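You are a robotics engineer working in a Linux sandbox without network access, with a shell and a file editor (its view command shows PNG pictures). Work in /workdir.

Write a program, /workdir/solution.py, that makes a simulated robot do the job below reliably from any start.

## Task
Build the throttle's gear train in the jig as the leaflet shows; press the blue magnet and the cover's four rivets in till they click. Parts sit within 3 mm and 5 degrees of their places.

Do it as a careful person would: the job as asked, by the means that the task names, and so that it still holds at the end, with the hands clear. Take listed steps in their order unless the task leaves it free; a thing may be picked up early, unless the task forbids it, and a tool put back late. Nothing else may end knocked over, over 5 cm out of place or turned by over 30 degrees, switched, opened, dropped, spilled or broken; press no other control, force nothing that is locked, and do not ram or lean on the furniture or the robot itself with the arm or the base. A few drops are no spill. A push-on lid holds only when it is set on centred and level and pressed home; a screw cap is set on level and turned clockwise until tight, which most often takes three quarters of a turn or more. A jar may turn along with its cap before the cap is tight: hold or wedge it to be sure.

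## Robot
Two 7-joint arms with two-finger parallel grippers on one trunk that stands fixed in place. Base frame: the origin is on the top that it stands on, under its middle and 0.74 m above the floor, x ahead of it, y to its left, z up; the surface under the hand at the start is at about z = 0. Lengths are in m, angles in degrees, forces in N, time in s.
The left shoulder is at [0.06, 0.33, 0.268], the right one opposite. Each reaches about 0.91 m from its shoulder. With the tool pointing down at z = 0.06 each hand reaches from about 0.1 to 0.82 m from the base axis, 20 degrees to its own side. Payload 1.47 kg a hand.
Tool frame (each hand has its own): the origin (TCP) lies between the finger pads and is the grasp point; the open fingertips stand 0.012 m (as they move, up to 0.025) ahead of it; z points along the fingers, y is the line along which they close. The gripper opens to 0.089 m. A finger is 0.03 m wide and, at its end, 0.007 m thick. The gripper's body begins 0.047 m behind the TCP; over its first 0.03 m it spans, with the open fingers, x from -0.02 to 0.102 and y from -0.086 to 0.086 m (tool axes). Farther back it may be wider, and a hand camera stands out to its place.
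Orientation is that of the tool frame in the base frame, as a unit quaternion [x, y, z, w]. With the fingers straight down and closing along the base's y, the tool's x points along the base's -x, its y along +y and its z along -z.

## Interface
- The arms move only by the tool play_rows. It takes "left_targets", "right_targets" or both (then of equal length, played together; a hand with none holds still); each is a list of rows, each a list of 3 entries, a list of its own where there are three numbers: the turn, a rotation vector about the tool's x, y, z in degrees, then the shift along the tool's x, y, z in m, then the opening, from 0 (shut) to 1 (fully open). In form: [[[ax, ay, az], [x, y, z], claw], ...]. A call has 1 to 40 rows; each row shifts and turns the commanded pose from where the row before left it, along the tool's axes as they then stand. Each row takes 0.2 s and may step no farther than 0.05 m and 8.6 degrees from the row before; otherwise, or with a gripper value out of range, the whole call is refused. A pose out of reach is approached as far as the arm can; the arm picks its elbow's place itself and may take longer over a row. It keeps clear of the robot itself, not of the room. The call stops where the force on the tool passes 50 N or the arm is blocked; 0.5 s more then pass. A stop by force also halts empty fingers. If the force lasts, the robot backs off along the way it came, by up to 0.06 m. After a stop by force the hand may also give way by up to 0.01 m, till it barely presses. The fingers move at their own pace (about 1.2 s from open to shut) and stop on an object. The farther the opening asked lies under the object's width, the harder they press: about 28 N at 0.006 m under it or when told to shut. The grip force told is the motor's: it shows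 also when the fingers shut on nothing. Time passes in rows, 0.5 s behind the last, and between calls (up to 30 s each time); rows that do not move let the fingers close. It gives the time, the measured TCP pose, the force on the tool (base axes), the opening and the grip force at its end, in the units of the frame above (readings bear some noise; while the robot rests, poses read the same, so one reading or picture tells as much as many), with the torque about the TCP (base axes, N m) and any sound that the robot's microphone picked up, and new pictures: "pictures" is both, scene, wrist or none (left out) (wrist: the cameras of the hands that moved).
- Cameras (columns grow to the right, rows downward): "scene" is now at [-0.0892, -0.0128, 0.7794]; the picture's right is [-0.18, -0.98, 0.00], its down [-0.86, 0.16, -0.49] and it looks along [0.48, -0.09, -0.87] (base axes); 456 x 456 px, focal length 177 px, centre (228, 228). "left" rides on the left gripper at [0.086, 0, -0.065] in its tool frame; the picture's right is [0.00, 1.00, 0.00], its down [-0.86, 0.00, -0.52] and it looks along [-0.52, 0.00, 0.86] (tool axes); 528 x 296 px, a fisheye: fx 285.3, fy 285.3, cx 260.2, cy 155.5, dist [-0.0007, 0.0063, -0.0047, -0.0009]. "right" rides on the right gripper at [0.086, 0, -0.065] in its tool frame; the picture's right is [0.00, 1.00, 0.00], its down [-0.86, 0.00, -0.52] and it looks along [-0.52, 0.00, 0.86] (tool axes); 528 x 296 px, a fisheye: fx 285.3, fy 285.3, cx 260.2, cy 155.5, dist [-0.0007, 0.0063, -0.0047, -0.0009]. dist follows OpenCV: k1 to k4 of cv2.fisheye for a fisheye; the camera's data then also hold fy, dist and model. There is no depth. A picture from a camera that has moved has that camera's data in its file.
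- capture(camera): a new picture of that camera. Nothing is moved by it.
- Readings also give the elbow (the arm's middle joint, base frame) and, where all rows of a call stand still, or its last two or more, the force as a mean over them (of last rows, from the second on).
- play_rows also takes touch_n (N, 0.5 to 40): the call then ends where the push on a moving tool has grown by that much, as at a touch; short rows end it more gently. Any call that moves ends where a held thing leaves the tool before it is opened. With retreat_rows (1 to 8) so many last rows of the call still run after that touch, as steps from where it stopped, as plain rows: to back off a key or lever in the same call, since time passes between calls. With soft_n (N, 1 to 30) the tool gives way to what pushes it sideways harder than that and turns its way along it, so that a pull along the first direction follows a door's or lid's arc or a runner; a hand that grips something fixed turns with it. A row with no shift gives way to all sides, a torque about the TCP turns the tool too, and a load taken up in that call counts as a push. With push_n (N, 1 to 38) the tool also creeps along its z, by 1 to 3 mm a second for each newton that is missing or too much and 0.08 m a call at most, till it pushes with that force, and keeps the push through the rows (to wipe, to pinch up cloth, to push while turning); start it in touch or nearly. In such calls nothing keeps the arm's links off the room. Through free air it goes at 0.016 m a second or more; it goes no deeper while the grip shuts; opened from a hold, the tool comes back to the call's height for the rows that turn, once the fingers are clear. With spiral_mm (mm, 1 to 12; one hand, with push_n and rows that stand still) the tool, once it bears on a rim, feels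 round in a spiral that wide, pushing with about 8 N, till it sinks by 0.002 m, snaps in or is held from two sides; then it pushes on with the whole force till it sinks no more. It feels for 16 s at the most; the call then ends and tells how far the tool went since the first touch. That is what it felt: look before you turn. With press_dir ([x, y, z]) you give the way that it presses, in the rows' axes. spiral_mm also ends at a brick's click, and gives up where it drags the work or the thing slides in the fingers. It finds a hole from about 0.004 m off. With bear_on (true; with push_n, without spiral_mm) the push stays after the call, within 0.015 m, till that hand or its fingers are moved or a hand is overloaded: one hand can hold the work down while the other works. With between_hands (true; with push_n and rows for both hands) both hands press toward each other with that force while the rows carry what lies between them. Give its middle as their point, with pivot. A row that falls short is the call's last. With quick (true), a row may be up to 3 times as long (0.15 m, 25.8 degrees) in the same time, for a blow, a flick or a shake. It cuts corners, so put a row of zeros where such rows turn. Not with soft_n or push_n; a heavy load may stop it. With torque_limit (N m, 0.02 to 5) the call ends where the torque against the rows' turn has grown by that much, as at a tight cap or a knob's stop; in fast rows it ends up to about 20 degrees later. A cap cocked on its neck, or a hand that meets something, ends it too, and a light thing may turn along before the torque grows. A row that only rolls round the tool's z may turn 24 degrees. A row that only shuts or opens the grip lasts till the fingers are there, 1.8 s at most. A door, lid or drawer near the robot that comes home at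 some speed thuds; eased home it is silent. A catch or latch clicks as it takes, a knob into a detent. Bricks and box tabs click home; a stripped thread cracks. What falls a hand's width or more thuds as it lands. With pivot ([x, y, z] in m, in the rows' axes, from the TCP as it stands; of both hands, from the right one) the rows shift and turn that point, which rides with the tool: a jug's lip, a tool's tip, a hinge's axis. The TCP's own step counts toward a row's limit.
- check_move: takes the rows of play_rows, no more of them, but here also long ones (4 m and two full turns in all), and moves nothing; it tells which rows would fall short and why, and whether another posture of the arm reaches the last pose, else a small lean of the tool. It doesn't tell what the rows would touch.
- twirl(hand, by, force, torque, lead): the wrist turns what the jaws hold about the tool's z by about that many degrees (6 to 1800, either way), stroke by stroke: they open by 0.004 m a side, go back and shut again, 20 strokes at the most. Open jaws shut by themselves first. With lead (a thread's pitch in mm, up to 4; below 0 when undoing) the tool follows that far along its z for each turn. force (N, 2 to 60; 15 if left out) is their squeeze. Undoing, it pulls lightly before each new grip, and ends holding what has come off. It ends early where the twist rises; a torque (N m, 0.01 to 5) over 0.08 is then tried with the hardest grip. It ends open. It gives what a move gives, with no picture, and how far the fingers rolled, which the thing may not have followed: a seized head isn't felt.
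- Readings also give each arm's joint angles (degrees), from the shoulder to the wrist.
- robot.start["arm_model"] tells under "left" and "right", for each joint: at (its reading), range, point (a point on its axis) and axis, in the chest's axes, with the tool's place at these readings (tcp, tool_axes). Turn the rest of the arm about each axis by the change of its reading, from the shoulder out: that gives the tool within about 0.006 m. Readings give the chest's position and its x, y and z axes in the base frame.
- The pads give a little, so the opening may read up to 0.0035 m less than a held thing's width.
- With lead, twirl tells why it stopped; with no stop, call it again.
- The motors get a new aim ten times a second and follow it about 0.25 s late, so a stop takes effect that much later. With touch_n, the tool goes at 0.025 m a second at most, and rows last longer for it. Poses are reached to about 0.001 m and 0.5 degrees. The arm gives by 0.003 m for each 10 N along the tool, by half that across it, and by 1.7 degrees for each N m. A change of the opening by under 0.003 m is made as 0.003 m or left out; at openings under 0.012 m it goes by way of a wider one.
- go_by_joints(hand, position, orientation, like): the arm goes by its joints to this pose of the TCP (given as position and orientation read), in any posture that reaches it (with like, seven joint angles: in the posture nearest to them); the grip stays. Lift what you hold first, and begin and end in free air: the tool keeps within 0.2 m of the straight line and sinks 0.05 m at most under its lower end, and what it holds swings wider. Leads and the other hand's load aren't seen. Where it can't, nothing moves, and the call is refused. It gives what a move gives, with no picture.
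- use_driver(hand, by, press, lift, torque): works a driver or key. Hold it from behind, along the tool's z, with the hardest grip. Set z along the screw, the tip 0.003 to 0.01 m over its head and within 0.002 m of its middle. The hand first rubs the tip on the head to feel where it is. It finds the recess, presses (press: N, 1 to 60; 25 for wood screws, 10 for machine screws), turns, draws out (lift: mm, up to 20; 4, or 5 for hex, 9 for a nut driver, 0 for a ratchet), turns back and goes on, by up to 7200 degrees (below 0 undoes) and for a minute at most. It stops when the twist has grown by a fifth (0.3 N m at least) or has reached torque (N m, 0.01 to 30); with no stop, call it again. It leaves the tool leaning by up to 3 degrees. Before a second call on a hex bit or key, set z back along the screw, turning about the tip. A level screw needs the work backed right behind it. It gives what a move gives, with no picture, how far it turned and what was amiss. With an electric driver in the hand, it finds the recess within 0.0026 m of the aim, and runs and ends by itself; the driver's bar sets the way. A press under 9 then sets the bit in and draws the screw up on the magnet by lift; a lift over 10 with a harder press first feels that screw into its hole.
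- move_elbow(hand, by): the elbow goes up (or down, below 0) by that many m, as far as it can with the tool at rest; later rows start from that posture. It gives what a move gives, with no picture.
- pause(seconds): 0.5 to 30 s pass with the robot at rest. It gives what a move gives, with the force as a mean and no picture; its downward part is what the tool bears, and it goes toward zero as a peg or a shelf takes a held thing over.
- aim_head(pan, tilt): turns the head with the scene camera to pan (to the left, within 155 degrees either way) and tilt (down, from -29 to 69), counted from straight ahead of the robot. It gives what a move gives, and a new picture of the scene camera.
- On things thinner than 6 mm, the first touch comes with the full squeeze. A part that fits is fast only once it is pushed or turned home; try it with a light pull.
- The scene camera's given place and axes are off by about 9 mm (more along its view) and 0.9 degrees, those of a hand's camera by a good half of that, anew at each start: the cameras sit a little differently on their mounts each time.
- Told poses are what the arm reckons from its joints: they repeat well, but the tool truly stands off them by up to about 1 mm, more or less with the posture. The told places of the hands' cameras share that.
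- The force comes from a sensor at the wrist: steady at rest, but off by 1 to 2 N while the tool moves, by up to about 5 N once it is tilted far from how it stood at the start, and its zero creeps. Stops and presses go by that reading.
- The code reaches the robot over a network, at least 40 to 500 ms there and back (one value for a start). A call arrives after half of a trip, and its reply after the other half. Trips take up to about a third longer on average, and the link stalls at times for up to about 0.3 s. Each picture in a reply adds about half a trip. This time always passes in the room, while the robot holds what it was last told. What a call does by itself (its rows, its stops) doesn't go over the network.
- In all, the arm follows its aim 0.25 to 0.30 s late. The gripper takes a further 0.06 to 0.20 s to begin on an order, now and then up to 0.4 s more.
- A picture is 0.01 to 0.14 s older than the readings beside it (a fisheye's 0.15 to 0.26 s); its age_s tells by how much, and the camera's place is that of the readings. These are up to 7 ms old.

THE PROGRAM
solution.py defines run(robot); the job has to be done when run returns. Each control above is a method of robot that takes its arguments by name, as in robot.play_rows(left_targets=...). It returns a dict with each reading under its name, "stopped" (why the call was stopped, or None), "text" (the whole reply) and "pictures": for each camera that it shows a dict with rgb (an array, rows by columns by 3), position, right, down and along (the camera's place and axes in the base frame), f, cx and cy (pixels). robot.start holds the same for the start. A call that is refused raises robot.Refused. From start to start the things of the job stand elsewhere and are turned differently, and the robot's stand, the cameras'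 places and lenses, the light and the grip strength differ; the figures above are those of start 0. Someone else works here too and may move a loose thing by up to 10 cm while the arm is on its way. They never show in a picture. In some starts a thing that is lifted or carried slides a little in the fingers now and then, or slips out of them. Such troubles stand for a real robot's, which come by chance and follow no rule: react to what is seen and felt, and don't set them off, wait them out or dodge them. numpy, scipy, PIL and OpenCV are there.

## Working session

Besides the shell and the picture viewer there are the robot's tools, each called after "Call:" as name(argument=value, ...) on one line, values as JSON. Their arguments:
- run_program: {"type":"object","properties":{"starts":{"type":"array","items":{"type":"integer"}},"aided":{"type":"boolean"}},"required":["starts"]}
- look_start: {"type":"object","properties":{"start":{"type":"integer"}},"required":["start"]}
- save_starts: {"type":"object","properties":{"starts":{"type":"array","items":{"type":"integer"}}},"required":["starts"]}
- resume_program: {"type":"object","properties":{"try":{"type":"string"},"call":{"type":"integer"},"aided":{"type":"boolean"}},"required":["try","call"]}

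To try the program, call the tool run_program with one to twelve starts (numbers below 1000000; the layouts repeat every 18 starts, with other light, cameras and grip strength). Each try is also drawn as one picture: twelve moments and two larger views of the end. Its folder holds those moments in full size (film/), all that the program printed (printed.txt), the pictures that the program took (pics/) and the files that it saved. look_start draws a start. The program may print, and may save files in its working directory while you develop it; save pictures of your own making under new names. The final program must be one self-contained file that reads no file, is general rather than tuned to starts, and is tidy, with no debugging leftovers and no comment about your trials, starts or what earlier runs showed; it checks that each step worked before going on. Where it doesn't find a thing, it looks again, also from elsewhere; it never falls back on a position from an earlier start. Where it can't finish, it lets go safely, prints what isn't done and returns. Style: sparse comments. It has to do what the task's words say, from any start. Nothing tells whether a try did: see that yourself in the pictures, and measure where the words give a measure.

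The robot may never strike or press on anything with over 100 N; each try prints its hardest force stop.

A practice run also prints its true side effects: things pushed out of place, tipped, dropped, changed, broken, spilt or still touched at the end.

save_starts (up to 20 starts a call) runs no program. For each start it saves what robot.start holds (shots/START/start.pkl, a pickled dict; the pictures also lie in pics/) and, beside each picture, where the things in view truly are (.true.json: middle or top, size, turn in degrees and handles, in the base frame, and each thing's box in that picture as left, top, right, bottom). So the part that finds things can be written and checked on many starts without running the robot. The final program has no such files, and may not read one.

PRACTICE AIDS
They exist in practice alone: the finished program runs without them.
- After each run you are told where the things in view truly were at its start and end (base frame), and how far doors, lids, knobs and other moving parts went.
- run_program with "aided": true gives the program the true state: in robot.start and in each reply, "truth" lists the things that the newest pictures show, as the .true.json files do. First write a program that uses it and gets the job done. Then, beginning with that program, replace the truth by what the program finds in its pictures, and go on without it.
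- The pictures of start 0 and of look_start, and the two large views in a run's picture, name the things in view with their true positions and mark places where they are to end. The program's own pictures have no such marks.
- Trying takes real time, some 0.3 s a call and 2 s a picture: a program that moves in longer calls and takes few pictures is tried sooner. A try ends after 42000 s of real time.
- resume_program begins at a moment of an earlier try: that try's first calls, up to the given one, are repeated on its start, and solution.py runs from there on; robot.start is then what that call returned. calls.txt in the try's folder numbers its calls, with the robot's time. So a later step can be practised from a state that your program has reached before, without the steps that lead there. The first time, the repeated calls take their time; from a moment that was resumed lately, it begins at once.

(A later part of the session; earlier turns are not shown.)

```bash
cd /workdir && ls && wc -l src/*.py
```

```text
__pycache__
base.py
build.sh
cam.py
dev.sh
devdrop.py
devlog.py
devone.py
devresume.py
devstate.py
devtruth.py
ed.py
ex1.py
ex2.py
ex3.py
ex4.py
ex5.py
ex6.py
ex7.py
ex8.py
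final.py
kin.py
lg.sh
mont.py
off.py
pics
runs
shots
sm.py
solution.py
src
start0
t1.py
t10.py
t11.py
t12.py
t13.py
t14.py
t15.py
t16.py
t17.py
t18.py
t19.py
t2.py
t20.py
t21.py
t22.py
t23.py
t24.py
t25.py
t26.py
t27.py
t28.py
t29.py
t3.py
t31.py
t32.py
t33.py
t34.py
t35.py
t36.py
t37.py
t38.py
t39.py
t4.py
t40.py
t41.py
t42.py
t43.py
t44.py
t45.py
t46.py
t47.py
t48.py
t49.py
t5.py
t50.py
t51.py
t52.py
t53.py
t54.py
t55.py
t56.py
t57.py
t58.py
t59.py
t6.py
t60.py
t61.py
t62.py
t63.py
t64.py
t65.py
t7.py
t8.py
t9.py
tr.py
v
   465 src/a_core.py
   297 src/b_cell.py
   183 src/c_jig.py
   140 src/d_parts.py
   245 src/e_vision.py
   164 src/f_survey.py
   199 src/g_grips.py
   401 src/h_handling.py
   189 src/i_job.py
  2283 total
```

```bash
cd /workdir && cat src/a_core.py src/b_cell.py
```

```text
"""Assembles the throttle's gear train: motor, axle, spring, gear, magnet, idler, cover, rivets."""
from itertools import product

import cv2
import numpy as np
from scipy import ndimage as ndi
from scipy.optimize import least_squares
from scipy.sparse.csgraph import dijkstra
from scipy.spatial import cKDTree
from scipy.spatial.transform import Rotation as Rot

MM = 1e-3
UP = np.array([0.0, 0.0, 1.0])
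HANDS = ('left', 'right')


class Trouble(Exception):
    """A step did not work and may be tried again."""


class Refusal(Trouble):
    """The robot would not make a move."""


class Halt(Exception):
    """It is not safe or of no use to go on."""


# ---------------------------------------------------------------- geometry

def mm(*v):
    return np.array(v, float) * MM


def unit(v):
    v = np.asarray(v, float)
    return v / (np.linalg.norm(v, axis=-1, keepdims=True) + 1e-12)


def norm(v):
    return float(np.linalg.norm(v))


def turn(axis, degrees):
    return Rot.from_rotvec(unit(axis) * np.radians(degrees)).as_matrix()


def angle(a, b):
    return float(np.degrees(np.arccos(np.clip(unit(a) @ unit(b), -1, 1))))


def heading(v):
    return float(np.degrees(np.arctan2(v[1], v[0])))


def swing(a, b):
    """The shortest rotation that takes direction a to direction b."""
    axis = np.cross(a, b)
    if norm(axis) < 1e-9:
        axis = np.cross(a, [0.6, 0.8, 0.0])
    return turn(axis, angle(a, b))


class Pose:
    def __init__(self, p=(0, 0, 0), R=np.eye(3)):
        self.p, self.R = np.array(p, float), np.array(R, float)

    def __matmul__(self, other):
        if isinstance(other, Pose):
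            return Pose(self.p + self.R @ other.p, self.R @ other.R)
        return np.asarray(other, float) @ self.R.T + self.p

    def inv(self):
        return Pose(-self.R.T @ self.p, self.R.T)

    def moved(self, shift):
        return Pose(self.p + shift, self.R)

    def turned(self, R, about):
        return Pose(about + R @ (self.p - about), R @ self.R)

    def angle_to(self, other):
        return float(np.degrees(Rot.from_matrix(self.R.T @ other.R).magnitude()))

    @property
    def axis(self):
        return self.R[:, 2]


def flat(x, y, yaw=0.0, z=0.0):
    return Pose([x, y, z], turn(UP, yaw))


def tool_axes(yaw, pitch=0.0, roll=0.0):
    """Fingers down at zero; with pitch they point away from the camera's side."""
    return turn(UP, yaw) @ turn([0, 1, 0], -pitch) @ turn([1, 0, 0], roll) @ np.diag([-1.0, 1.0, -1.0])


def ring(centre, radius, n=24):
    a = np.arange(n) * 2 * np.pi / n
    out = np.stack([np.cos(a), np.sin(a), 0 * a], -1)
    return np.asarray(centre) + radius * out, out


def prism(x, y, z0, z1, hx=0.0, hy=0.0, r=0.0, yaw=0.0):
    """An upright box of half sides hx, hy, grown sideways by r; all in mm."""
    return Pose(mm(x, y, (z0 + z1) / 2), turn(UP, yaw)), mm(hx, hy, (z1 - z0) / 2, r)


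def placed(pose, prisms):
    return [(pose @ frame, size) for frame, size in prisms]


def distance(prisms, points, radii=0.0, reach=0.05):
    """Signed distance of each ball to the nearest prism, exact up to reach."""
    shape = points.shape[:-1]
    pts = points.reshape(-1, 3)
    rad = np.broadcast_to(radii, shape).reshape(-1)
    best = np.full(len(pts), reach)
    for frame, size in prisms:
        off = pts - frame.p
        near = np.flatnonzero(np.einsum('ij,ij->i', off, off) < (norm(size[:3]) + size[3] + rad + reach) ** 2)
        if len(near):
            q = np.abs(off[near] @ frame.R) - size[:3]
            side = np.hypot(*np.maximum(q[:, :2], 0).T) + np.minimum(q[:, :2].max(1), 0) - size[3]
            d = np.hypot(np.maximum(side, 0), np.maximum(q[:, 2], 0)) + np.minimum(np.maximum(side, q[:, 2]), 0)
            best[near] = np.minimum(best[near], d - rad[near])
    return best.reshape(shape)


def hidden(prisms, eye, points, gap=1.5 * MM):
    """Tells for each point whether a prism stands between it and the eye."""
    out = np.zeros(len(points), bool)
    length = np.linalg.norm(eye - points, axis=1)
    for frame, size in prisms:
        o = (points - frame.p) @ frame.R
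        d = unit(eye - points) @ frame.R
        d[np.abs(d) < 1e-9] = 1e-9
        half = size[:3] + [size[3], size[3], 0]
        a, b = (-half - o) / d, (half - o) / d
        t0 = np.maximum(np.minimum(a, b).max(1), gap)
        t1 = np.minimum(np.maximum(a, b).min(1), length)
        hit = np.flatnonzero((t0 < t1) & ~out)
        if len(hit) and size[3] > 0:
            t = t0[hit, None] + (t1 - t0)[hit, None] * np.linspace(0, 1, 15)
            q = np.abs(o[hit, None, :2] + t[..., None] * d[hit, None, :2]) - size[:2]
            hit = hit[(np.linalg.norm(np.maximum(q, 0), axis=-1) < size[3]).any(1)]
        out[hit] = True
    return out


# ---------------------------------------------------------------- cameras

class View:
    """A picture; the error of the camera's mount is shared with the arm and refined there."""

    def __init__(self, picture, mount, tool=None, width=None):
        self.rgb = picture['rgb']
        self.focal = np.array([picture['f'], picture.get('fy', picture['f'])])
        self.centre = np.array([picture['cx'], picture['cy']])
        self.dist = picture.get('dist')
        axes = np.array([picture['right'], picture['down'], picture['along']]).T
        self.told = Pose(picture['position'], Rot.from_matrix(axes).as_matrix())
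        self.mount, self.tool, self.width = mount, tool, width
        self.shades = None
        self.size = np.array(self.rgb.shape[1::-1])
        self.grey = self.rgb.mean(2, dtype=np.float32)
        self.light = np.log(self.grey + 10)

    def pose(self, error=None):
        e = self.mount if error is None else error
        return self.told @ Pose(e[:3], Rot.from_rotvec(e[3:]).as_matrix())

    @property
    def eye(self):
        return self.told @ self.mount[:3]

    def _stretch(self, t):
        if self.dist is None:
            return np.tan(t) / t
        k, t2 = self.dist, t * t
        return 1 + t2 * (k[0] + t2 * (k[1] + t2 * (k[2] + t2 * k[3])))

    def project(self, points, error=None):
        q = self.pose(error).inv() @ points
        r = np.hypot(q[..., 0], q[..., 1]) + 1e-12
        t = np.arctan2(r, q[..., 2])
        return q[..., :2] * (t * self._stretch(np.minimum(t, 1.3)) / r)[..., None] * self.focal + self.centre

    def rays(self, uv):
        xy = (np.asarray(uv, float) - self.centre) / self.focal
        td = np.linalg.norm(xy, axis=-1, keepdims=True) + 1e-12
        t = td
        for _ in range(4):
            t = td / self._stretch(t)
        return np.concatenate([np.sin(t) * xy / td, np.cos(t)], -1) @ self.pose().R.T

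    def on_level(self, uv, z):
        d = self.rays(uv)
        return self.eye + d * (z - self.eye[2]) / np.minimum(d[..., 2:], -1e-3)

    def inside(self, uv, border=3):
        return ((uv > border) & (uv < self.size - 1 - border)).all(-1)

    def sample(self, image, points):
        uv = self.project(points).astype(np.float32)
        return cv2.remap(image, uv[..., 0], uv[..., 1], cv2.INTER_LINEAR)

    def edges(self, image, uv, normal, reach):
        """Where the image rises most steeply along each normal, and how steeply."""
        s = np.arange(-reach - 0.75, reach + 0.76, 0.25)
        q = (uv[:, None] + s[:, None] * normal[:, None])
        v = ndi.map_coordinates(ndi.spline_filter(image, output=np.float32), [q[..., 1], q[..., 0]],
                                prefilter=False, mode='nearest')
        g = v[:, 4:] - v[:, :-4]
        i, k = g[:, 1:-1].argmax(1) + 1, np.arange(len(uv))
        a, b, c = g[k, i - 1], g[k, i], g[k, i + 1]
        off = s[i + 2] + 0.25 * np.clip(0.5 * (a - c) / np.minimum(a - 2 * b + c, -1e-9), -1, 1)
        return uv + off[:, None] * normal, b * ((b >= a) & (b >= c) & self.inside(uv))

    def normals(self, points, along, outward):
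        uv = self.project(points)
        t = self.project(points + 1e-4 * along) - uv
        n = unit(np.stack([t[:, 1], -t[:, 0]], -1))
        return uv, n * np.sign(((self.project(points + 1e-4 * outward) - uv) * n).sum(1))[:, None]


def plane_grid(pose, half_x, half_y, step):
    x, y = np.meshgrid(np.arange(-half_x, half_x + step / 2, step),
                       np.arange(-half_y, half_y + step / 2, step), indexing='ij')
    return pose @ np.stack([x, y, 0 * x], -1)


# ---------------------------------------------------------------- the arm

FULL_OPEN = 0.0888
CAMERA = Pose([0.086, 0, -0.065], [[0, -0.857, -0.516], [1, 0, 0], [0, -0.516, 0.857]])


def tip_reach(width):
    """How far the fingertips stand ahead of the TCP at this opening."""
    return MM * float(np.interp(width / MM, [0, 8, 18, 27, 40, 53, 71, 89],
                                [24.4, 25.0, 25.2, 25.0, 24.2, 22.6, 18.5, 12.3]))


def finger_prisms(width):
    w, tip = width / MM / 2, tip_reach(width) / MM
    return [prism(0, s * (w + t / 2), tip - back, tip - front, 15, t / 2)
            for s in (-1, 1) for t, front, back in ((6.5, 0, 10), (12.5, 10, 37), (18, 37, 60))]


def hand_balls(width):
    """Balls (x, y, z, radius) that stand for the gripper, in the tool frame."""
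    w, tip = width / MM / 2, tip_reach(width) / MM
    knee = np.array([np.interp(2 * w, [0, 35, 89], v) for v in ([48, 62, 80], [-44, -49, -67])])
    balls = []
    for s in (-1, 1):
        for x in np.linspace(-13.5, 13.5, 9):
            balls += [(x, s * (w + y), tip - z, 1.5) for y in (1.5, 5) for z in (1.5, 5, 8.5)]
        for x in np.linspace(-12, 12, 5):
            balls += [(x, s * (w + y), tip - z, 3) for y in (3, 9.5) for z in (13, 19, 25, 31, 37)]
        root = np.array([w + 9, tip - 42])
        for f in np.linspace(0, 1, 6):
            y, z = root + f * (knee - root)
            balls += [(0, s * y, z, 8)] + [(x, s * ((w + 6) * (1 - f) + 18 * f), root[1] - f * 25, 7) for x in (-8, 8)]
        balls += [(0, s * (knee[0] + 50) / 2, (knee[1] - 85) / 2, 8)]
    for z, hx in ((-55, 13), (-68, 16), (-85, 20), (-105, 24), (-125, 27), (-145, 29)):
        balls += [(x, y, z, 11) for x in (-hx, 0, hx) for y in np.linspace(-45, 45, 7)]
    balls += [(x, y, z, 13) for x, z in ((84, -72), (97, -66), (103, -80), (90, -86)) for y in (-5, 5)]
    balls += [(x, 0, -120 + 0.66 * (x - 37), 11) for x in (45, 60, 75)]
    balls += [(x, y, -51, 6.5) for x in (-17, 17) for y in np.linspace(-48, 48, 13)]
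    balls += [(x, y, z, 7) for x in (-51, -43, -35) for y in (-12.5, -4, 4, 12.5) for z in (-84, -94, -104, -115)]
    balls += [(0, 0, z, 44) for z in (-175, -205, -235, -262)] + [(0, y, -165, 14) for y in (-50, 50)]
    return np.array(balls) * MM


class Chain:
    """Kinematics of one arm, for many postures at once."""

    def __init__(self, start, hand):
        model = start['arm_model'][hand]
        chest = Pose(start['chest position'], np.array(start['chest axes']).T)
        self.rest, self.limits = np.array(model['at']), np.array(model['range'])
        self.points, self.axes = chest @ model['point'], unit(np.array(model['axis']) @ chest.R.T)
        self.tool = chest @ Pose(model['tcp'], Rot.from_matrix(np.array(model['tool_axes']).T).as_matrix())
        self.cross = np.cross(np.eye(3), self.axes[:, None])
        self.shoulder = self.points[0]

    def forward(self, q):
        a = np.radians(np.atleast_2d(q) - self.rest)[..., None, None]
        steps = np.eye(3) + np.sin(a) * self.cross + (1 - np.cos(a)) * (self.cross @ self.cross)
        R, t = np.broadcast_to(np.eye(3), (len(a), 3, 3)), np.zeros((len(a), 3))
        points, axes = [], []
        for i in range(7):
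            points.append(R @ self.points[i] + t)
            axes.append(R @ self.axes[i])
            R = R @ steps[:, i]
            t = points[-1] - R @ self.points[i]
        return R @ self.tool.p + t, R @ self.tool.R, np.stack(points, 1), np.stack(axes, 1)

    def pose(self, q):
        p, R, _, _ = self.forward(q)
        return Pose(p[0], R[0])

    def solve(self, poses, seeds, rounds=30):
        """Joint angles for the poses, the third joint held near its seed, and their strain."""
        goal_p, goal_R = np.array([x.p for x in poses]), np.array([x.R for x in poses])
        q = np.array(seeds, float)
        third = q[:, 2].copy()
        for k in range(rounds):
            p, R, points, axes = self.forward(q)
            error = np.hstack([goal_p - p, 0.3 * Rot.from_matrix(goal_R @ R.transpose(0, 2, 1)).as_rotvec()])
            J = np.concatenate([np.cross(axes, p[:, None] - points), 0.3 * axes], 2)
            inverse = J @ np.linalg.inv(J.transpose(0, 2, 1) @ J + 1e-4 * np.eye(6))
            pull = np.zeros_like(q)
            if k < rounds - 6:
                pull[:, 2] = 0.6 * (third - q[:, 2])
            step = pull + (inverse @ (np.degrees(error) - (pull[:, None] @ J)[:, 0])[..., None])[..., 0]
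            q += step * np.minimum(1, 30 / (np.abs(step).max(1, keepdims=True) + 1e-9))
        q[:, 0::2] = (q[:, 0::2] + 180) % 360 - 180
        return q, np.where(np.linalg.norm(error, axis=1) < 3e-4, self.strain(q), np.inf)

    def strain(self, q):
        """Low for an easy posture with the elbow up, infinite at a joint's limit or with the arm folded or rearing."""
        room = np.minimum(q - self.limits[:, 0], self.limits[:, 1] - q)
        tight = (np.maximum(0, 1 - room / [50, 30, 50, 15, 40, 30, 55]) ** 2).sum(1)
        cost = 3 * tight + (q[:, 2] / 70) ** 2 + (q[:, 4] / 130) ** 2 + np.maximum(0, 1 - q[:, 3] / 50) ** 2 * 6
        cost += 5 * np.maximum(0, 1 - np.abs(q[:, 5]) / 25) ** 2 + 0.6 * (q[:, 5] < 0)
        folded = q[:, 3] > 171.5 - 6 * np.abs(np.sin(np.radians(q[:, 4])))
        rearing = q[:, 1] + q[:, 3] < 65
        return np.where((room > [8, 6, 8, 3, 8, 6, 8]).all(1) & ~folded & ~rearing, cost, np.inf)

    def postures(self, poses):
        """For each pose a few postures and their strains."""
        options = [(0, 0, 50), (45, 0, 50), (-45, 0, 50), (0, 100, 60), (0, -100, 60), (0, 0, -40)]
        seeds = []
        for pose in poses:
            wrist = pose.p - 0.25 * pose.axis - self.shoulder
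            first = heading(wrist) * np.sign(self.axes[0, 2])
            seeds += [[first, 0, third, 130, fifth, sixth, 0] for third, fifth, sixth in options]
        seeds = np.array(seeds, float)
        goals = [pose for pose in poses for _ in options]
        _, R, _, axes = self.forward(seeds)
        want = np.array([g.R[:, 1] for g in goals])
        seeds[:, 6] = np.degrees(np.arctan2((np.cross(R[:, :, 1], want) * axes[:, 6]).sum(1),
                                            (R[:, :, 1] * want).sum(1)))
        q, cost = self.solve(goals, seeds)
        return q.reshape(len(poses), -1, 7), cost.reshape(len(poses), -1)

    def link_balls(self, q):
        """Centres of balls along upper arm, forearm and wrist, and their radii."""
        p, R, points, axes = self.forward(q)
        shoulder, elbow, wrist = points[:, 1], points[:, 3], points[:, 5]
        flange = p - 0.25 * R[:, :, 2]
        bend = wrist + axes[:, 4] * (((elbow - wrist) * axes[:, 4]).sum(1, keepdims=True) * 0.65)
< truncated lines 356-471 >
..., 0)]
JIG_HOLES = [(x, y, POST_TOP, 3.28) for x, y in POSTS] + [(0, AXLE_Y, BOSS_TOP, 3.2), (0, MOTOR_Y, FLOOR, 15.3)]


def egg(z0, z1, big, small):
    """The housing's outline: round at both ends and tapered between them."""
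    slope = np.degrees(np.arcsin((big - small) / MOTOR_Y))
    half = MOTOR_Y / 2 * np.cos(np.radians(slope))
    return ([prism(0, 0, z0, z1, r=big), prism(0, MOTOR_Y, z0, z1, r=small)]
            + [prism(s * (big - small) / 2, MOTOR_Y / 2, z0, z1, 0, half, small, s * slope) for s in (-1, 1)])


def wall(z0, z1, big, small):
    """A thin wall along that outline."""
    corners = ([(big * np.cos(a), big * np.sin(a)) for a in np.radians(np.linspace(172, 368, 7))]
               + [(small * np.cos(a), MOTOR_Y + small * np.sin(a)) for a in np.radians(np.linspace(8, 172, 5))])
    pairs = zip(np.array(corners), np.roll(corners, -1, 0))
    return [prism(*(a + b) / 2, z0, z1, norm(b - a) / 2, 0, 1.4, heading(b - a)) for a, b in pairs]


JIG = (egg(68, FLOOR, 37, 28) + wall(FLOOR, 83, 31.5, 22.5)
       + [prism(x, y, 70, POST_TOP, r=6.5) for x, y in POSTS]
       + [prism(0, y, 70, FLOOR, abs(x), 0, 8.5) for x, y in POSTS[:2]]
       + [prism(0, 0, FLOOR, SHAFT_TOP, r=4.3), prism(0, 0, FLOOR, 87, r=11.3),
          prism(0, AXLE_Y, FLOOR, BOSS_TOP, r=5.5), prism(0, MOTOR_Y, 12, 70, r=20),
          prism(0, 0, 12, 70, 52, 26), prism(54, 0, 12, 58, 7, 46)]
       + [prism(x, y, 12, 18, r=6) for x in (-56.5, 56.5) for y in (-49, 105)])
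PLATE = [prism(0, 28, 0, 12, 65, 85)]
MAST = [prism(0, 0, 0, 60, r=52), prism(10, 0, 40, 106, 63, 27), prism(-30, 0, 0, 800, 45, 5, 18)]
SIGN_FRAME = [prism(585, 0, 270, 1200, 200, 1200)] + [prism(585, y, 0, 270, 200, 300) for y in (-870, 940)]
UNSEEN = [prism(420, 0, 0, 268, 180, 700), prism(100, 0, 0, 95, 300, 500)]


class Cell:
    """Both arms and what is known to stand around them."""

    def __init__(self, robot):
        self.readings = dict(robot.start)
        self.arms = {hand: Arm(robot, hand, self.readings) for hand in HANDS}
        self.jig = None
        self.fixtures = {}
        self.unseen = []
        self.parts = []
        self.views = []
        self.random = np.random.default_rng(0)

    def set_jig(self, jig):
        self.jig = jig
        self.fixtures.update(jig=placed(jig, JIG), plate=placed(jig, PLATE), sign=placed(jig, SIGN_FRAME))

    def other(self, arm):
        return self.arms['left' if arm.hand == 'right' else 'right']

    @property
    def clicks(self):
        return sum(arm.clicks for arm in self.arms.values())

    def part(self, name):
        """A part of that kind that is still to be fitted, if possible one whose place is known."""
        loose = [part for part in self.parts if part.name == name and not part.fitted]
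        return min(loose, key=lambda part: part.missing)

    def solids(self, without=()):
        out = MAST + [p for prisms in self.fixtures.values() for p in prisms]
        for part in self.parts:
            if part.pose is not None and part not in without:
                out = out + part.prisms()
        return out

    def supports(self):
        """What a fallen part may come to rest on, apart from the bench."""
        fitted = [solid for part in self.parts if part.fitted for solid in part.prisms()]
        return MAST + self.fixtures['jig'] + self.fixtures['plate'] + self.fixtures['racks'] + fitted

    def levels(self, spot):
        """The heights of the highest supports straight below the spot and close around it."""
        columns = ring(spot * [1, 1, 0], 0.008, 6)[0][:, None] + UP * MM * np.arange(0.5, spot[2] / MM + 12)[:, None]
        tops = (columns[..., 2] + 0.5 * MM) * (distance(self.supports(), columns) < 0)
        return sorted(set(tops.max(1).round(3)))

    def obstacles(self, without=()):
        return self.solids(without) + self.unseen

    def bases(self, margin=0):
        return [prism(*arm.chain.shoulder[:2] / MM, 0, top, r=radius) for arm in self.arms.values()
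                for top, radius in ((200, 64), (135, 64 + margin))]

    def hand_room(self, poses, width, without=()):
        """The gripper's least distance from the things around it, for each pose."""
        balls = hand_balls(width)
        points = np.array([pose @ balls[:, :3] for pose in poses])
        room = distance(self.obstacles(without) + self.bases(21), points, balls[:, 3], 0.02)
        return np.minimum(room, points[..., 2] - balls[:, 3]).min(1)

    def arm_room(self, arm, q, other_q=None):
        """The least distance of the arm's links from the things and of all of it from the robot."""
        links, radii = arm.chain.link_balls(q)
        room = np.minimum(distance(self.obstacles(), links, radii), links[..., 2] - radii).min(1)
        p, R, _, _ = arm.chain.forward(q)
        coarse = mm((0, 0, 0, 35), (0, 35, -60, 45), (0, -35, -60, 45), (0, 0, -120, 58), (90, 0, -78, 28),
                    (0, 0, -190, 45))
        hand = p[:, None] + coarse[:, :3] @ R.transpose(0, 2, 1)
        mine, my_radii = np.concatenate([links, hand], 1), np.r_[radii, coarse[:, 3]]

        def gap(a, ra, b, rb):
            return (np.linalg.norm(a[:, :, None] - b[:, None], axis=-1) - ra[:, None] - rb).min((1, 2))

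        other = self.other(arm)
        other_q = other.joints if other_q is None else other_q
        theirs = np.vstack([other.chain.link_balls(other_q)[0][0], other.chain.pose(other_q) @ coarse[:, :3],
                            other.chain.shoulder])
        room = np.minimum(room, gap(mine, my_radii, theirs[None], np.r_[my_radii, 0.095]) - 0.05)
        own = np.concatenate([np.broadcast_to(arm.chain.shoulder, (len(p), 1, 3)), links[:, :5]], 1)
        room = np.minimum(room, gap(mine[:, 12:], my_radii[12:], own, np.r_[0.095, radii[:5]]) + 0.01)
        room = np.minimum(room, gap(hand, coarse[:, 3], links[:, 6:11], radii[6:11]) + 0.01)
        room = np.minimum(room, distance(self.bases(24), hand[:, 1:], coarse[1:, 3]).min(1))
        return np.minimum(room, distance(self.bases(), links[:, 8:], radii[8:]).min(1) + 0.01)

    def tool_room(self, arm, poses):
        """The least distance of the gripper and what it holds from the things around, for each pose."""
        room = self.hand_room(poses, arm.width)
        if arm.held:
            outline = arm.held.grasp @ arm.held.outline()
            points = np.array([pose @ outline for pose in poses])
            room = np.minimum(room, np.minimum(distance(self.solids(), points), points[..., 2]).min(1))
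        return room

    def posture_room(self, arm, q):
        poses = [Pose(p, R) for p, R in zip(*arm.chain.forward(q)[:2])]
        return np.minimum(self.tool_room(arm, poses), self.arm_room(arm, q) + 0.01)

    def swing_free(self, arm, a, b):
        """Tells whether the arm keeps its distance; close to a tight end, most of the room there will do."""
        q = np.linspace(a, b, int(np.abs(b - a).max() / 3) + 3)
        p, R, _, _ = arm.chain.forward(q)
        links, tool = self.arm_room(arm, q) + 0.01, self.tool_room(arm, [Pose(*pose) for pose in zip(p, R)])
        link_ends, tool_ends = (np.minimum(0.8 * room - 0.5 * MM, room - 0.1 * MM)[[0, -1]] for room in (links, tool))
        away = np.maximum(0, np.linalg.norm(p[:, None] - p[[0, -1]], axis=-1) - 0.04)
        wanted = np.minimum(0.015, (tool_ends + 0.4 * away).min(1))
        return (tool > wanted).all() and links.min() > min(0.015, *link_ends)

    def ladder(self, arm, q):
        """The posture and others with the hand ever higher over the same spot."""
        rungs, pose = [q], arm.chain.pose(q)
        for rise in (0.025, 0.055, 0.09, 0.14, 0.22):
            high, cost = arm.chain.solve([pose.moved(UP * rise)], rungs[-1:], 16)
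            if np.isfinite(cost[0]) and np.abs(high[0] - rungs[-1]).max() < 40:
                rungs.append(high[0])
        return rungs

    def home(self, arm, near, outward=0.0, ahead=0.3):
        """A posture with the hand high in front of the shoulder."""
        side = np.sign(arm.chain.shoulder[1])
        spot = arm.chain.shoulder + turn(UP, side * outward) @ [ahead, 0, 0.08]
        q, cost = arm.chain.postures([Pose(spot, tool_axes(yaw)) for yaw in range(0, 360, 30)])
        q, cost = q[:, 0], cost[:, 0]
        return q[np.argmin(cost + np.abs(q[:, 6] - near[6]) / 90)]

    def scatter(self, arm, q, count=300):
        """Roomy postures around the given one."""
        near = q + self.random.normal(size=(count, 7)) * np.linspace(2, 25, count)[:, None]
        near = near[np.isfinite(arm.chain.strain(near))]
        near = near[self.posture_room(arm, near) > 0.015] if len(near) else near
        return list(near[::len(near) // 14 + 1])

    def path(self, arm, nodes):
        """The shortest free way from the first of these postures to the last, or None."""
        rooms = self.posture_room(arm, np.array(nodes))
        nodes = np.array(nodes)[rooms >= min(0.004, rooms[0], rooms[-1])]
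        cost, good = 40 + np.abs(nodes[:, None] - nodes).max(2), set()
        for _ in range(250):
            before = dijkstra(cost, indices=0, return_predecessors=True)[1]
            if before[-1] < 0:
                break
            way = [len(nodes) - 1]
            while way[0]:
                way.insert(0, before[way[0]])
            for a, b in zip(way, way[1:]):
                if (a, b) not in good and not self.swing_free(arm, nodes[a], nodes[b]):
                    cost[a, b] = cost[b, a] = np.inf
                    break
                good.add((a, b))
            else:
                return list(nodes[way[1:]])

    def route(self, arm, goal):
        """The postures to pass on the way to the goal: none, some high above, or some around both ends."""
        start = arm.joints
        if self.swing_free(arm, start, goal):
            return [goal]
        homes = [self.home(arm, near, *where) for near in (start, goal) for where in ((0, 0.3), (-35, 0.3), (0, 0.2))]
        nodes = self.ladder(arm, start) + homes + arm.trail + self.ladder(arm, goal)[::-1]
        return (self.path(arm, nodes)
                or self.path(arm, nodes[:-1] + self.scatter(arm, start) + self.scatter(arm, goal) + [goal]))

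    def travel(self, arm, goal):
        """Brings the arm to a posture; the other arm makes way."""
        self.park(self.other(arm))
        self.follow(arm, goal)

    def follow(self, arm, goal):
        if arm.knocks > 2:
            raise Halt(f'the {arm.hand} arm keeps meeting something that is not seen')
        stops = self.route(arm, goal)
        if stops is None:
            raise Trouble('no free way for the arm')
        arm.trail = arm.trail[-4:] + [arm.joints] + stops
        while stops:
            q = np.linspace(arm.joints, stops[0], 9)
            p = arm.chain.forward(q)[0]
            bow = np.linalg.norm(p - np.linspace(p[0], p[-1], 9), axis=1).max()
            if bow > 0.12 or p[:, 2].min() < min(p[0, 2], p[-1, 2]) - 0.03:
                stops.insert(0, q[4])
            elif np.abs(q[-1] - q[0]).max() > 0.3:
                arm.swing_to(stops.pop(0))
            else:
                stops.pop(0)

    def parking(self, arm):
        """A posture as far out to the arm's own side as the sign's frame allows."""
        if arm.parking is None:
            for outward in (-30, -15, 0, 15, 30, 45, 60):
                q = self.home(arm, np.zeros(7), outward, 0.27)
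                links, radii = arm.chain.link_balls(q)
                if arm.parking is not None and distance(self.fixtures['sign'], links, radii).min() < 0.025:
                    break
                arm.parking = q
        return arm.parking

    def parked(self, arm):
        return np.abs(arm.joints - self.parking(arm)).max() < 5

    def park(self, arm):
        if not self.parked(arm):
            self.follow(arm, self.parking(arm))

    def ranked(self, arm, poses, extra):
        """Safe postures for the poses, best first, as (cost, index of the pose, joint angles)."""
        q, cost = arm.chain.postures(poses)
        index, option = np.nonzero(np.isfinite(cost))
        if not len(index):
            return []
        q = q[index, option]
        room = self.arm_room(arm, q, self.parking(self.other(arm)))
        cost = (cost[index, option] + np.asarray(extra)[index] + np.maximum(0, 0.03 - room) * 60
                + np.abs(q - arm.joints).max(1) / 400 + (np.maximum(0, q[:, 0] - 35) / 35) ** 2)
        return [(cost[k], index[k], q[k]) for k in np.argsort(cost) if room[k] > 0.005]

    def sight(self, view_or_pose, points, width, without=()):
        """Tells for each point whether the fingers and the known things leave it in sight."""
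        if isinstance(view_or_pose, View):
            tool, eye = view_or_pose.tool, view_or_pose.eye
        else:
            tool, eye = view_or_pose, view_or_pose @ CAMERA.p
        fingers = [(frame, size + mm(2, 2, 2, 0)) for frame, size in finger_prisms(width)]
        return ~hidden(self.solids(without) + placed(tool, fingers), eye, points)

    def look(self, arm):
        self.views = self.views[-15:] + [arm.look()]
        return self.views[-1]

    def viewpoints(self, arm, target, stances, avoid, without):
        """Postures that centre the camera on the target; a stance is (distance, slant, cost)."""
        poses, extra = [], []
        for away, slant, cost in stances:
            for yaw in range(0, 360, 30):
                R = tool_axes(yaw, slant - 31)
                eye = target - R @ CAMERA.axis * away
                poses.append(Pose(eye - R @ CAMERA.p, R))
                extra.append(cost + sum(max(0, 1 - angle(eye - target, e - target) / 45) * 6 for e in avoid))
        keep = np.flatnonzero(self.hand_room(poses, arm.width) > 0.012)
        around = ring(target, 0.008, 6)[0]
        extra = [extra[k] + self.parked(arm) + 8 * (~self.sight(poses[k], around, arm.width, without)).mean()
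                 for k in keep]
        ranked = self.ranked(arm, [poses[k] for k in keep], extra) if len(keep) else []
        return [(cost, arm, q) for cost, _, q in ranked[:3]]

    def look_at(self, target, away, slants=(0,), arms=None, avoid=(), without=()):
        """Takes a picture centred on the target, from another side than the given eyes."""
        plans = []
        for stances in ([(away, slant, 0.3 * k) for k, slant in enumerate(slants)],
                        [(away + more, slant, 1.5 + 20 * more) for more in (0, 0.07) for slant in (-45, -25, 10, 45)]):
            if min([plan[0] for plan in plans], default=np.inf) > 4:
                for arm in arms or self.arms.values():
                    plans += self.viewpoints(arm, target, stances, avoid, without)
        for _, arm, q in sorted(plans, key=lambda plan: plan[0]):
            try:
                self.travel(arm, q)
                return self.look(arm)
            except Trouble as trouble:
                print('looking:', trouble)
        raise Trouble('no place to look from')
```

```bash
cd /workdir && sed -n 350,465p src/a_core.py; head -12 src/b_cell.py
```

```text
    def link_balls(self, q):
        """Centres of balls along upper arm, forearm and wrist, and their radii."""
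        p, R, points, axes = self.forward(q)
        shoulder, elbow, wrist = points[:, 1], points[:, 3], points[:, 5]
        flange = p - 0.25 * R[:, :, 2]
        bend = wrist + axes[:, 4] * (((elbow - wrist) * axes[:, 4]).sum(1, keepdims=True) * 0.65)
        runs = [(shoulder, elbow, 5, 0.075), (elbow, bend, 3, 0.07), (bend, wrist, 5, 0.052), (wrist, flange, 3, 0.05)]
        centres = [a + f * (b - a) for a, b, n, _ in runs for f in np.linspace(0, 1, n + 1)[1:]]
        centres += [wrist + s * 0.035 * axes[:, 5] for s in (-1, 1)]
        return np.stack(centres, 1), np.array([r for _, _, n, r in runs for _ in range(n)] + [0.05, 0.05])


class Arm:
    def __init__(self, robot, hand, readings):
        self.robot, self.hand, self.readings = robot, hand, readings
        self.chain = Chain(robot.start, hand)
        self.mount, self.offset = np.zeros(6), np.zeros(3)
        self.aim = self.pose
        self.opening = self.width
        self.held = self.parking = self.jig = None
        self.clicks, self.knocks, self.trail = 0, 0, []

    def read(self, name):
        return np.array(self.readings[f'{self.hand}_{name}'], float)

    @property
    def pose(self):
        return Pose(self.read('position') + self.offset, Rot.from_quat(self.read('orientation')).as_matrix())

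    @property
    def joints(self):
        return self.read('joint angles')

    @property
    def width(self):
        return float(self.read('gripper_width'))

    @property
    def force(self):
        return self.read('contact_force')

    def call(self, control, **arguments):
        try:
            reply = getattr(self.robot, control)(**arguments)
        except self.robot.Refused as refusal:
            raise Refusal(f'a move was refused: {refusal}')
        self.readings.update(reply)
        self.clicks += any('snap' in line or 'click' in line for line in reply['text'].split('\n') if 'heard' in line)
        self.knocks += any(word in (reply['stopped'] or '') for word in ('its limit', 'blocked'))
        return reply

    def play(self, rows, **options):
        return self.call('play_rows', **{f'{self.hand}_targets': rows}, **options)

    def row(self, rotation=(0, 0, 0), shift=(0, 0, 0)):
        return [[float(v) for v in rotation], [float(v) for v in shift], min(1.0, self.opening / FULL_OPEN)]

    def line(self, goal, step=0.03, **options):
        """Moves the tool straight to the goal."""
        start = self.aim
        rotation = Rot.from_matrix(start.R.T @ goal.R).as_rotvec()
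        n = int(np.clip(np.ceil(max(norm(goal.p - start.p) / step, np.degrees(norm(rotation)) / 7)), 1, 40))
        rows = [self.row(np.degrees(rotation) / n,
                         (goal.p - start.p) / n @ start.R @ Rot.from_rotvec(rotation * i / n).as_matrix())
                for i in range(n)]
        reply = self.play(rows, **options)
        self.aim = self.pose if reply['stopped'] else goal
        return reply

    def settle(self, goal, within=0.6 * MM, tries=3):
        """Moves in free air till the measured pose is the goal."""
        if norm(goal.p - self.aim.p) > 2 * MM or goal.angle_to(self.aim) > 1:
            if self.line(goal)['stopped']:
                raise Trouble('the hand met something')
        for _ in range(tries):
            miss, askew = goal.p - self.pose.p, self.pose.angle_to(goal) > 0.6
            if norm(miss * [1, 1, 0.5]) < within and not askew:
                break
            R = goal.R @ self.pose.R.T @ self.aim.R if askew else self.aim.R
            if self.line(Pose(self.aim.p + miss * (1 if norm(miss) > 1.2 * MM else 0.7), R))['stopped']:
                raise Trouble('the hand met something')
        if norm(goal.p - self.pose.p) > 2.5 * MM:
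            raise Trouble('a pose is out of reach')
        if norm(self.aim.p - self.pose.p) > 1.5 * MM or self.aim.angle_to(self.pose) > 1:
            self.aim = self.pose

    def swing_to(self, q, halvings=2):
        goal = self.chain.pose(q)
        try:
            reply = self.call('go_by_joints', hand=self.hand, position=(goal.p - self.offset).tolist(),
                              orientation=Rot.from_matrix(goal.R).as_quat().tolist(), like=[float(v) for v in q])
        except Refusal:
            if not halvings:
                raise
            self.swing_to((self.joints + q) / 2, halvings - 1)
            return self.swing_to(q, halvings - 1)
        self.aim = self.pose if reply['stopped'] else goal
        if reply['stopped'] or norm(self.pose.p - goal.p) > 5 * MM:
            self.aim = self.pose
            raise Trouble((reply['stopped'] or 'the arm did not get there').split(';')[0])
        if np.abs(np.subtract(*self.chain.link_balls([q, self.joints])[0])).max() > 0.04:
            raise Trouble('the arm took another posture')

    def grip(self, width):
        self.opening = width
        return self.play([self.row()])

    def look(self):
        picture = self.call('capture', camera=self.hand)['pictures'][self.hand]
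        return View(dict(picture, position=picture['position'] + self.offset), self.mount, self.pose, self.width)

    def correct(self, shift):
        """Takes account of the tool standing off its told place by that much."""
        self.offset += shift
        self.chain.points += shift
        self.chain.tool, self.aim = self.chain.tool.moved(shift), self.aim.moved(shift)
# ---------------------------------------------------------------- the things of the job

# The jig's frame lies on the bench under the throttle shaft; its y runs to the motor's pocket.
FLOOR, POST_TOP, BOSS_TOP, SHAFT_TOP = 77, 99, 85, 114
AXLE_Y, MOTOR_Y = 36, 62
POSTS = [(-52.15, 0), (-43.15, MOTOR_Y), (43.15, MOTOR_Y), (52.15, 0)]
JIG_HOLES = [(x, y, POST_TOP, 3.28) for x, y in POSTS] + [(0, AXLE_Y, BOSS_TOP, 3.2), (0, MOTOR_Y, FLOOR, 15.3)]


def egg(z0, z1, big, small):
    """The housing's outline: round at both ends and tapered between them."""
    slope = np.degrees(np.arcsin((big - small) / MOTOR_Y))
```

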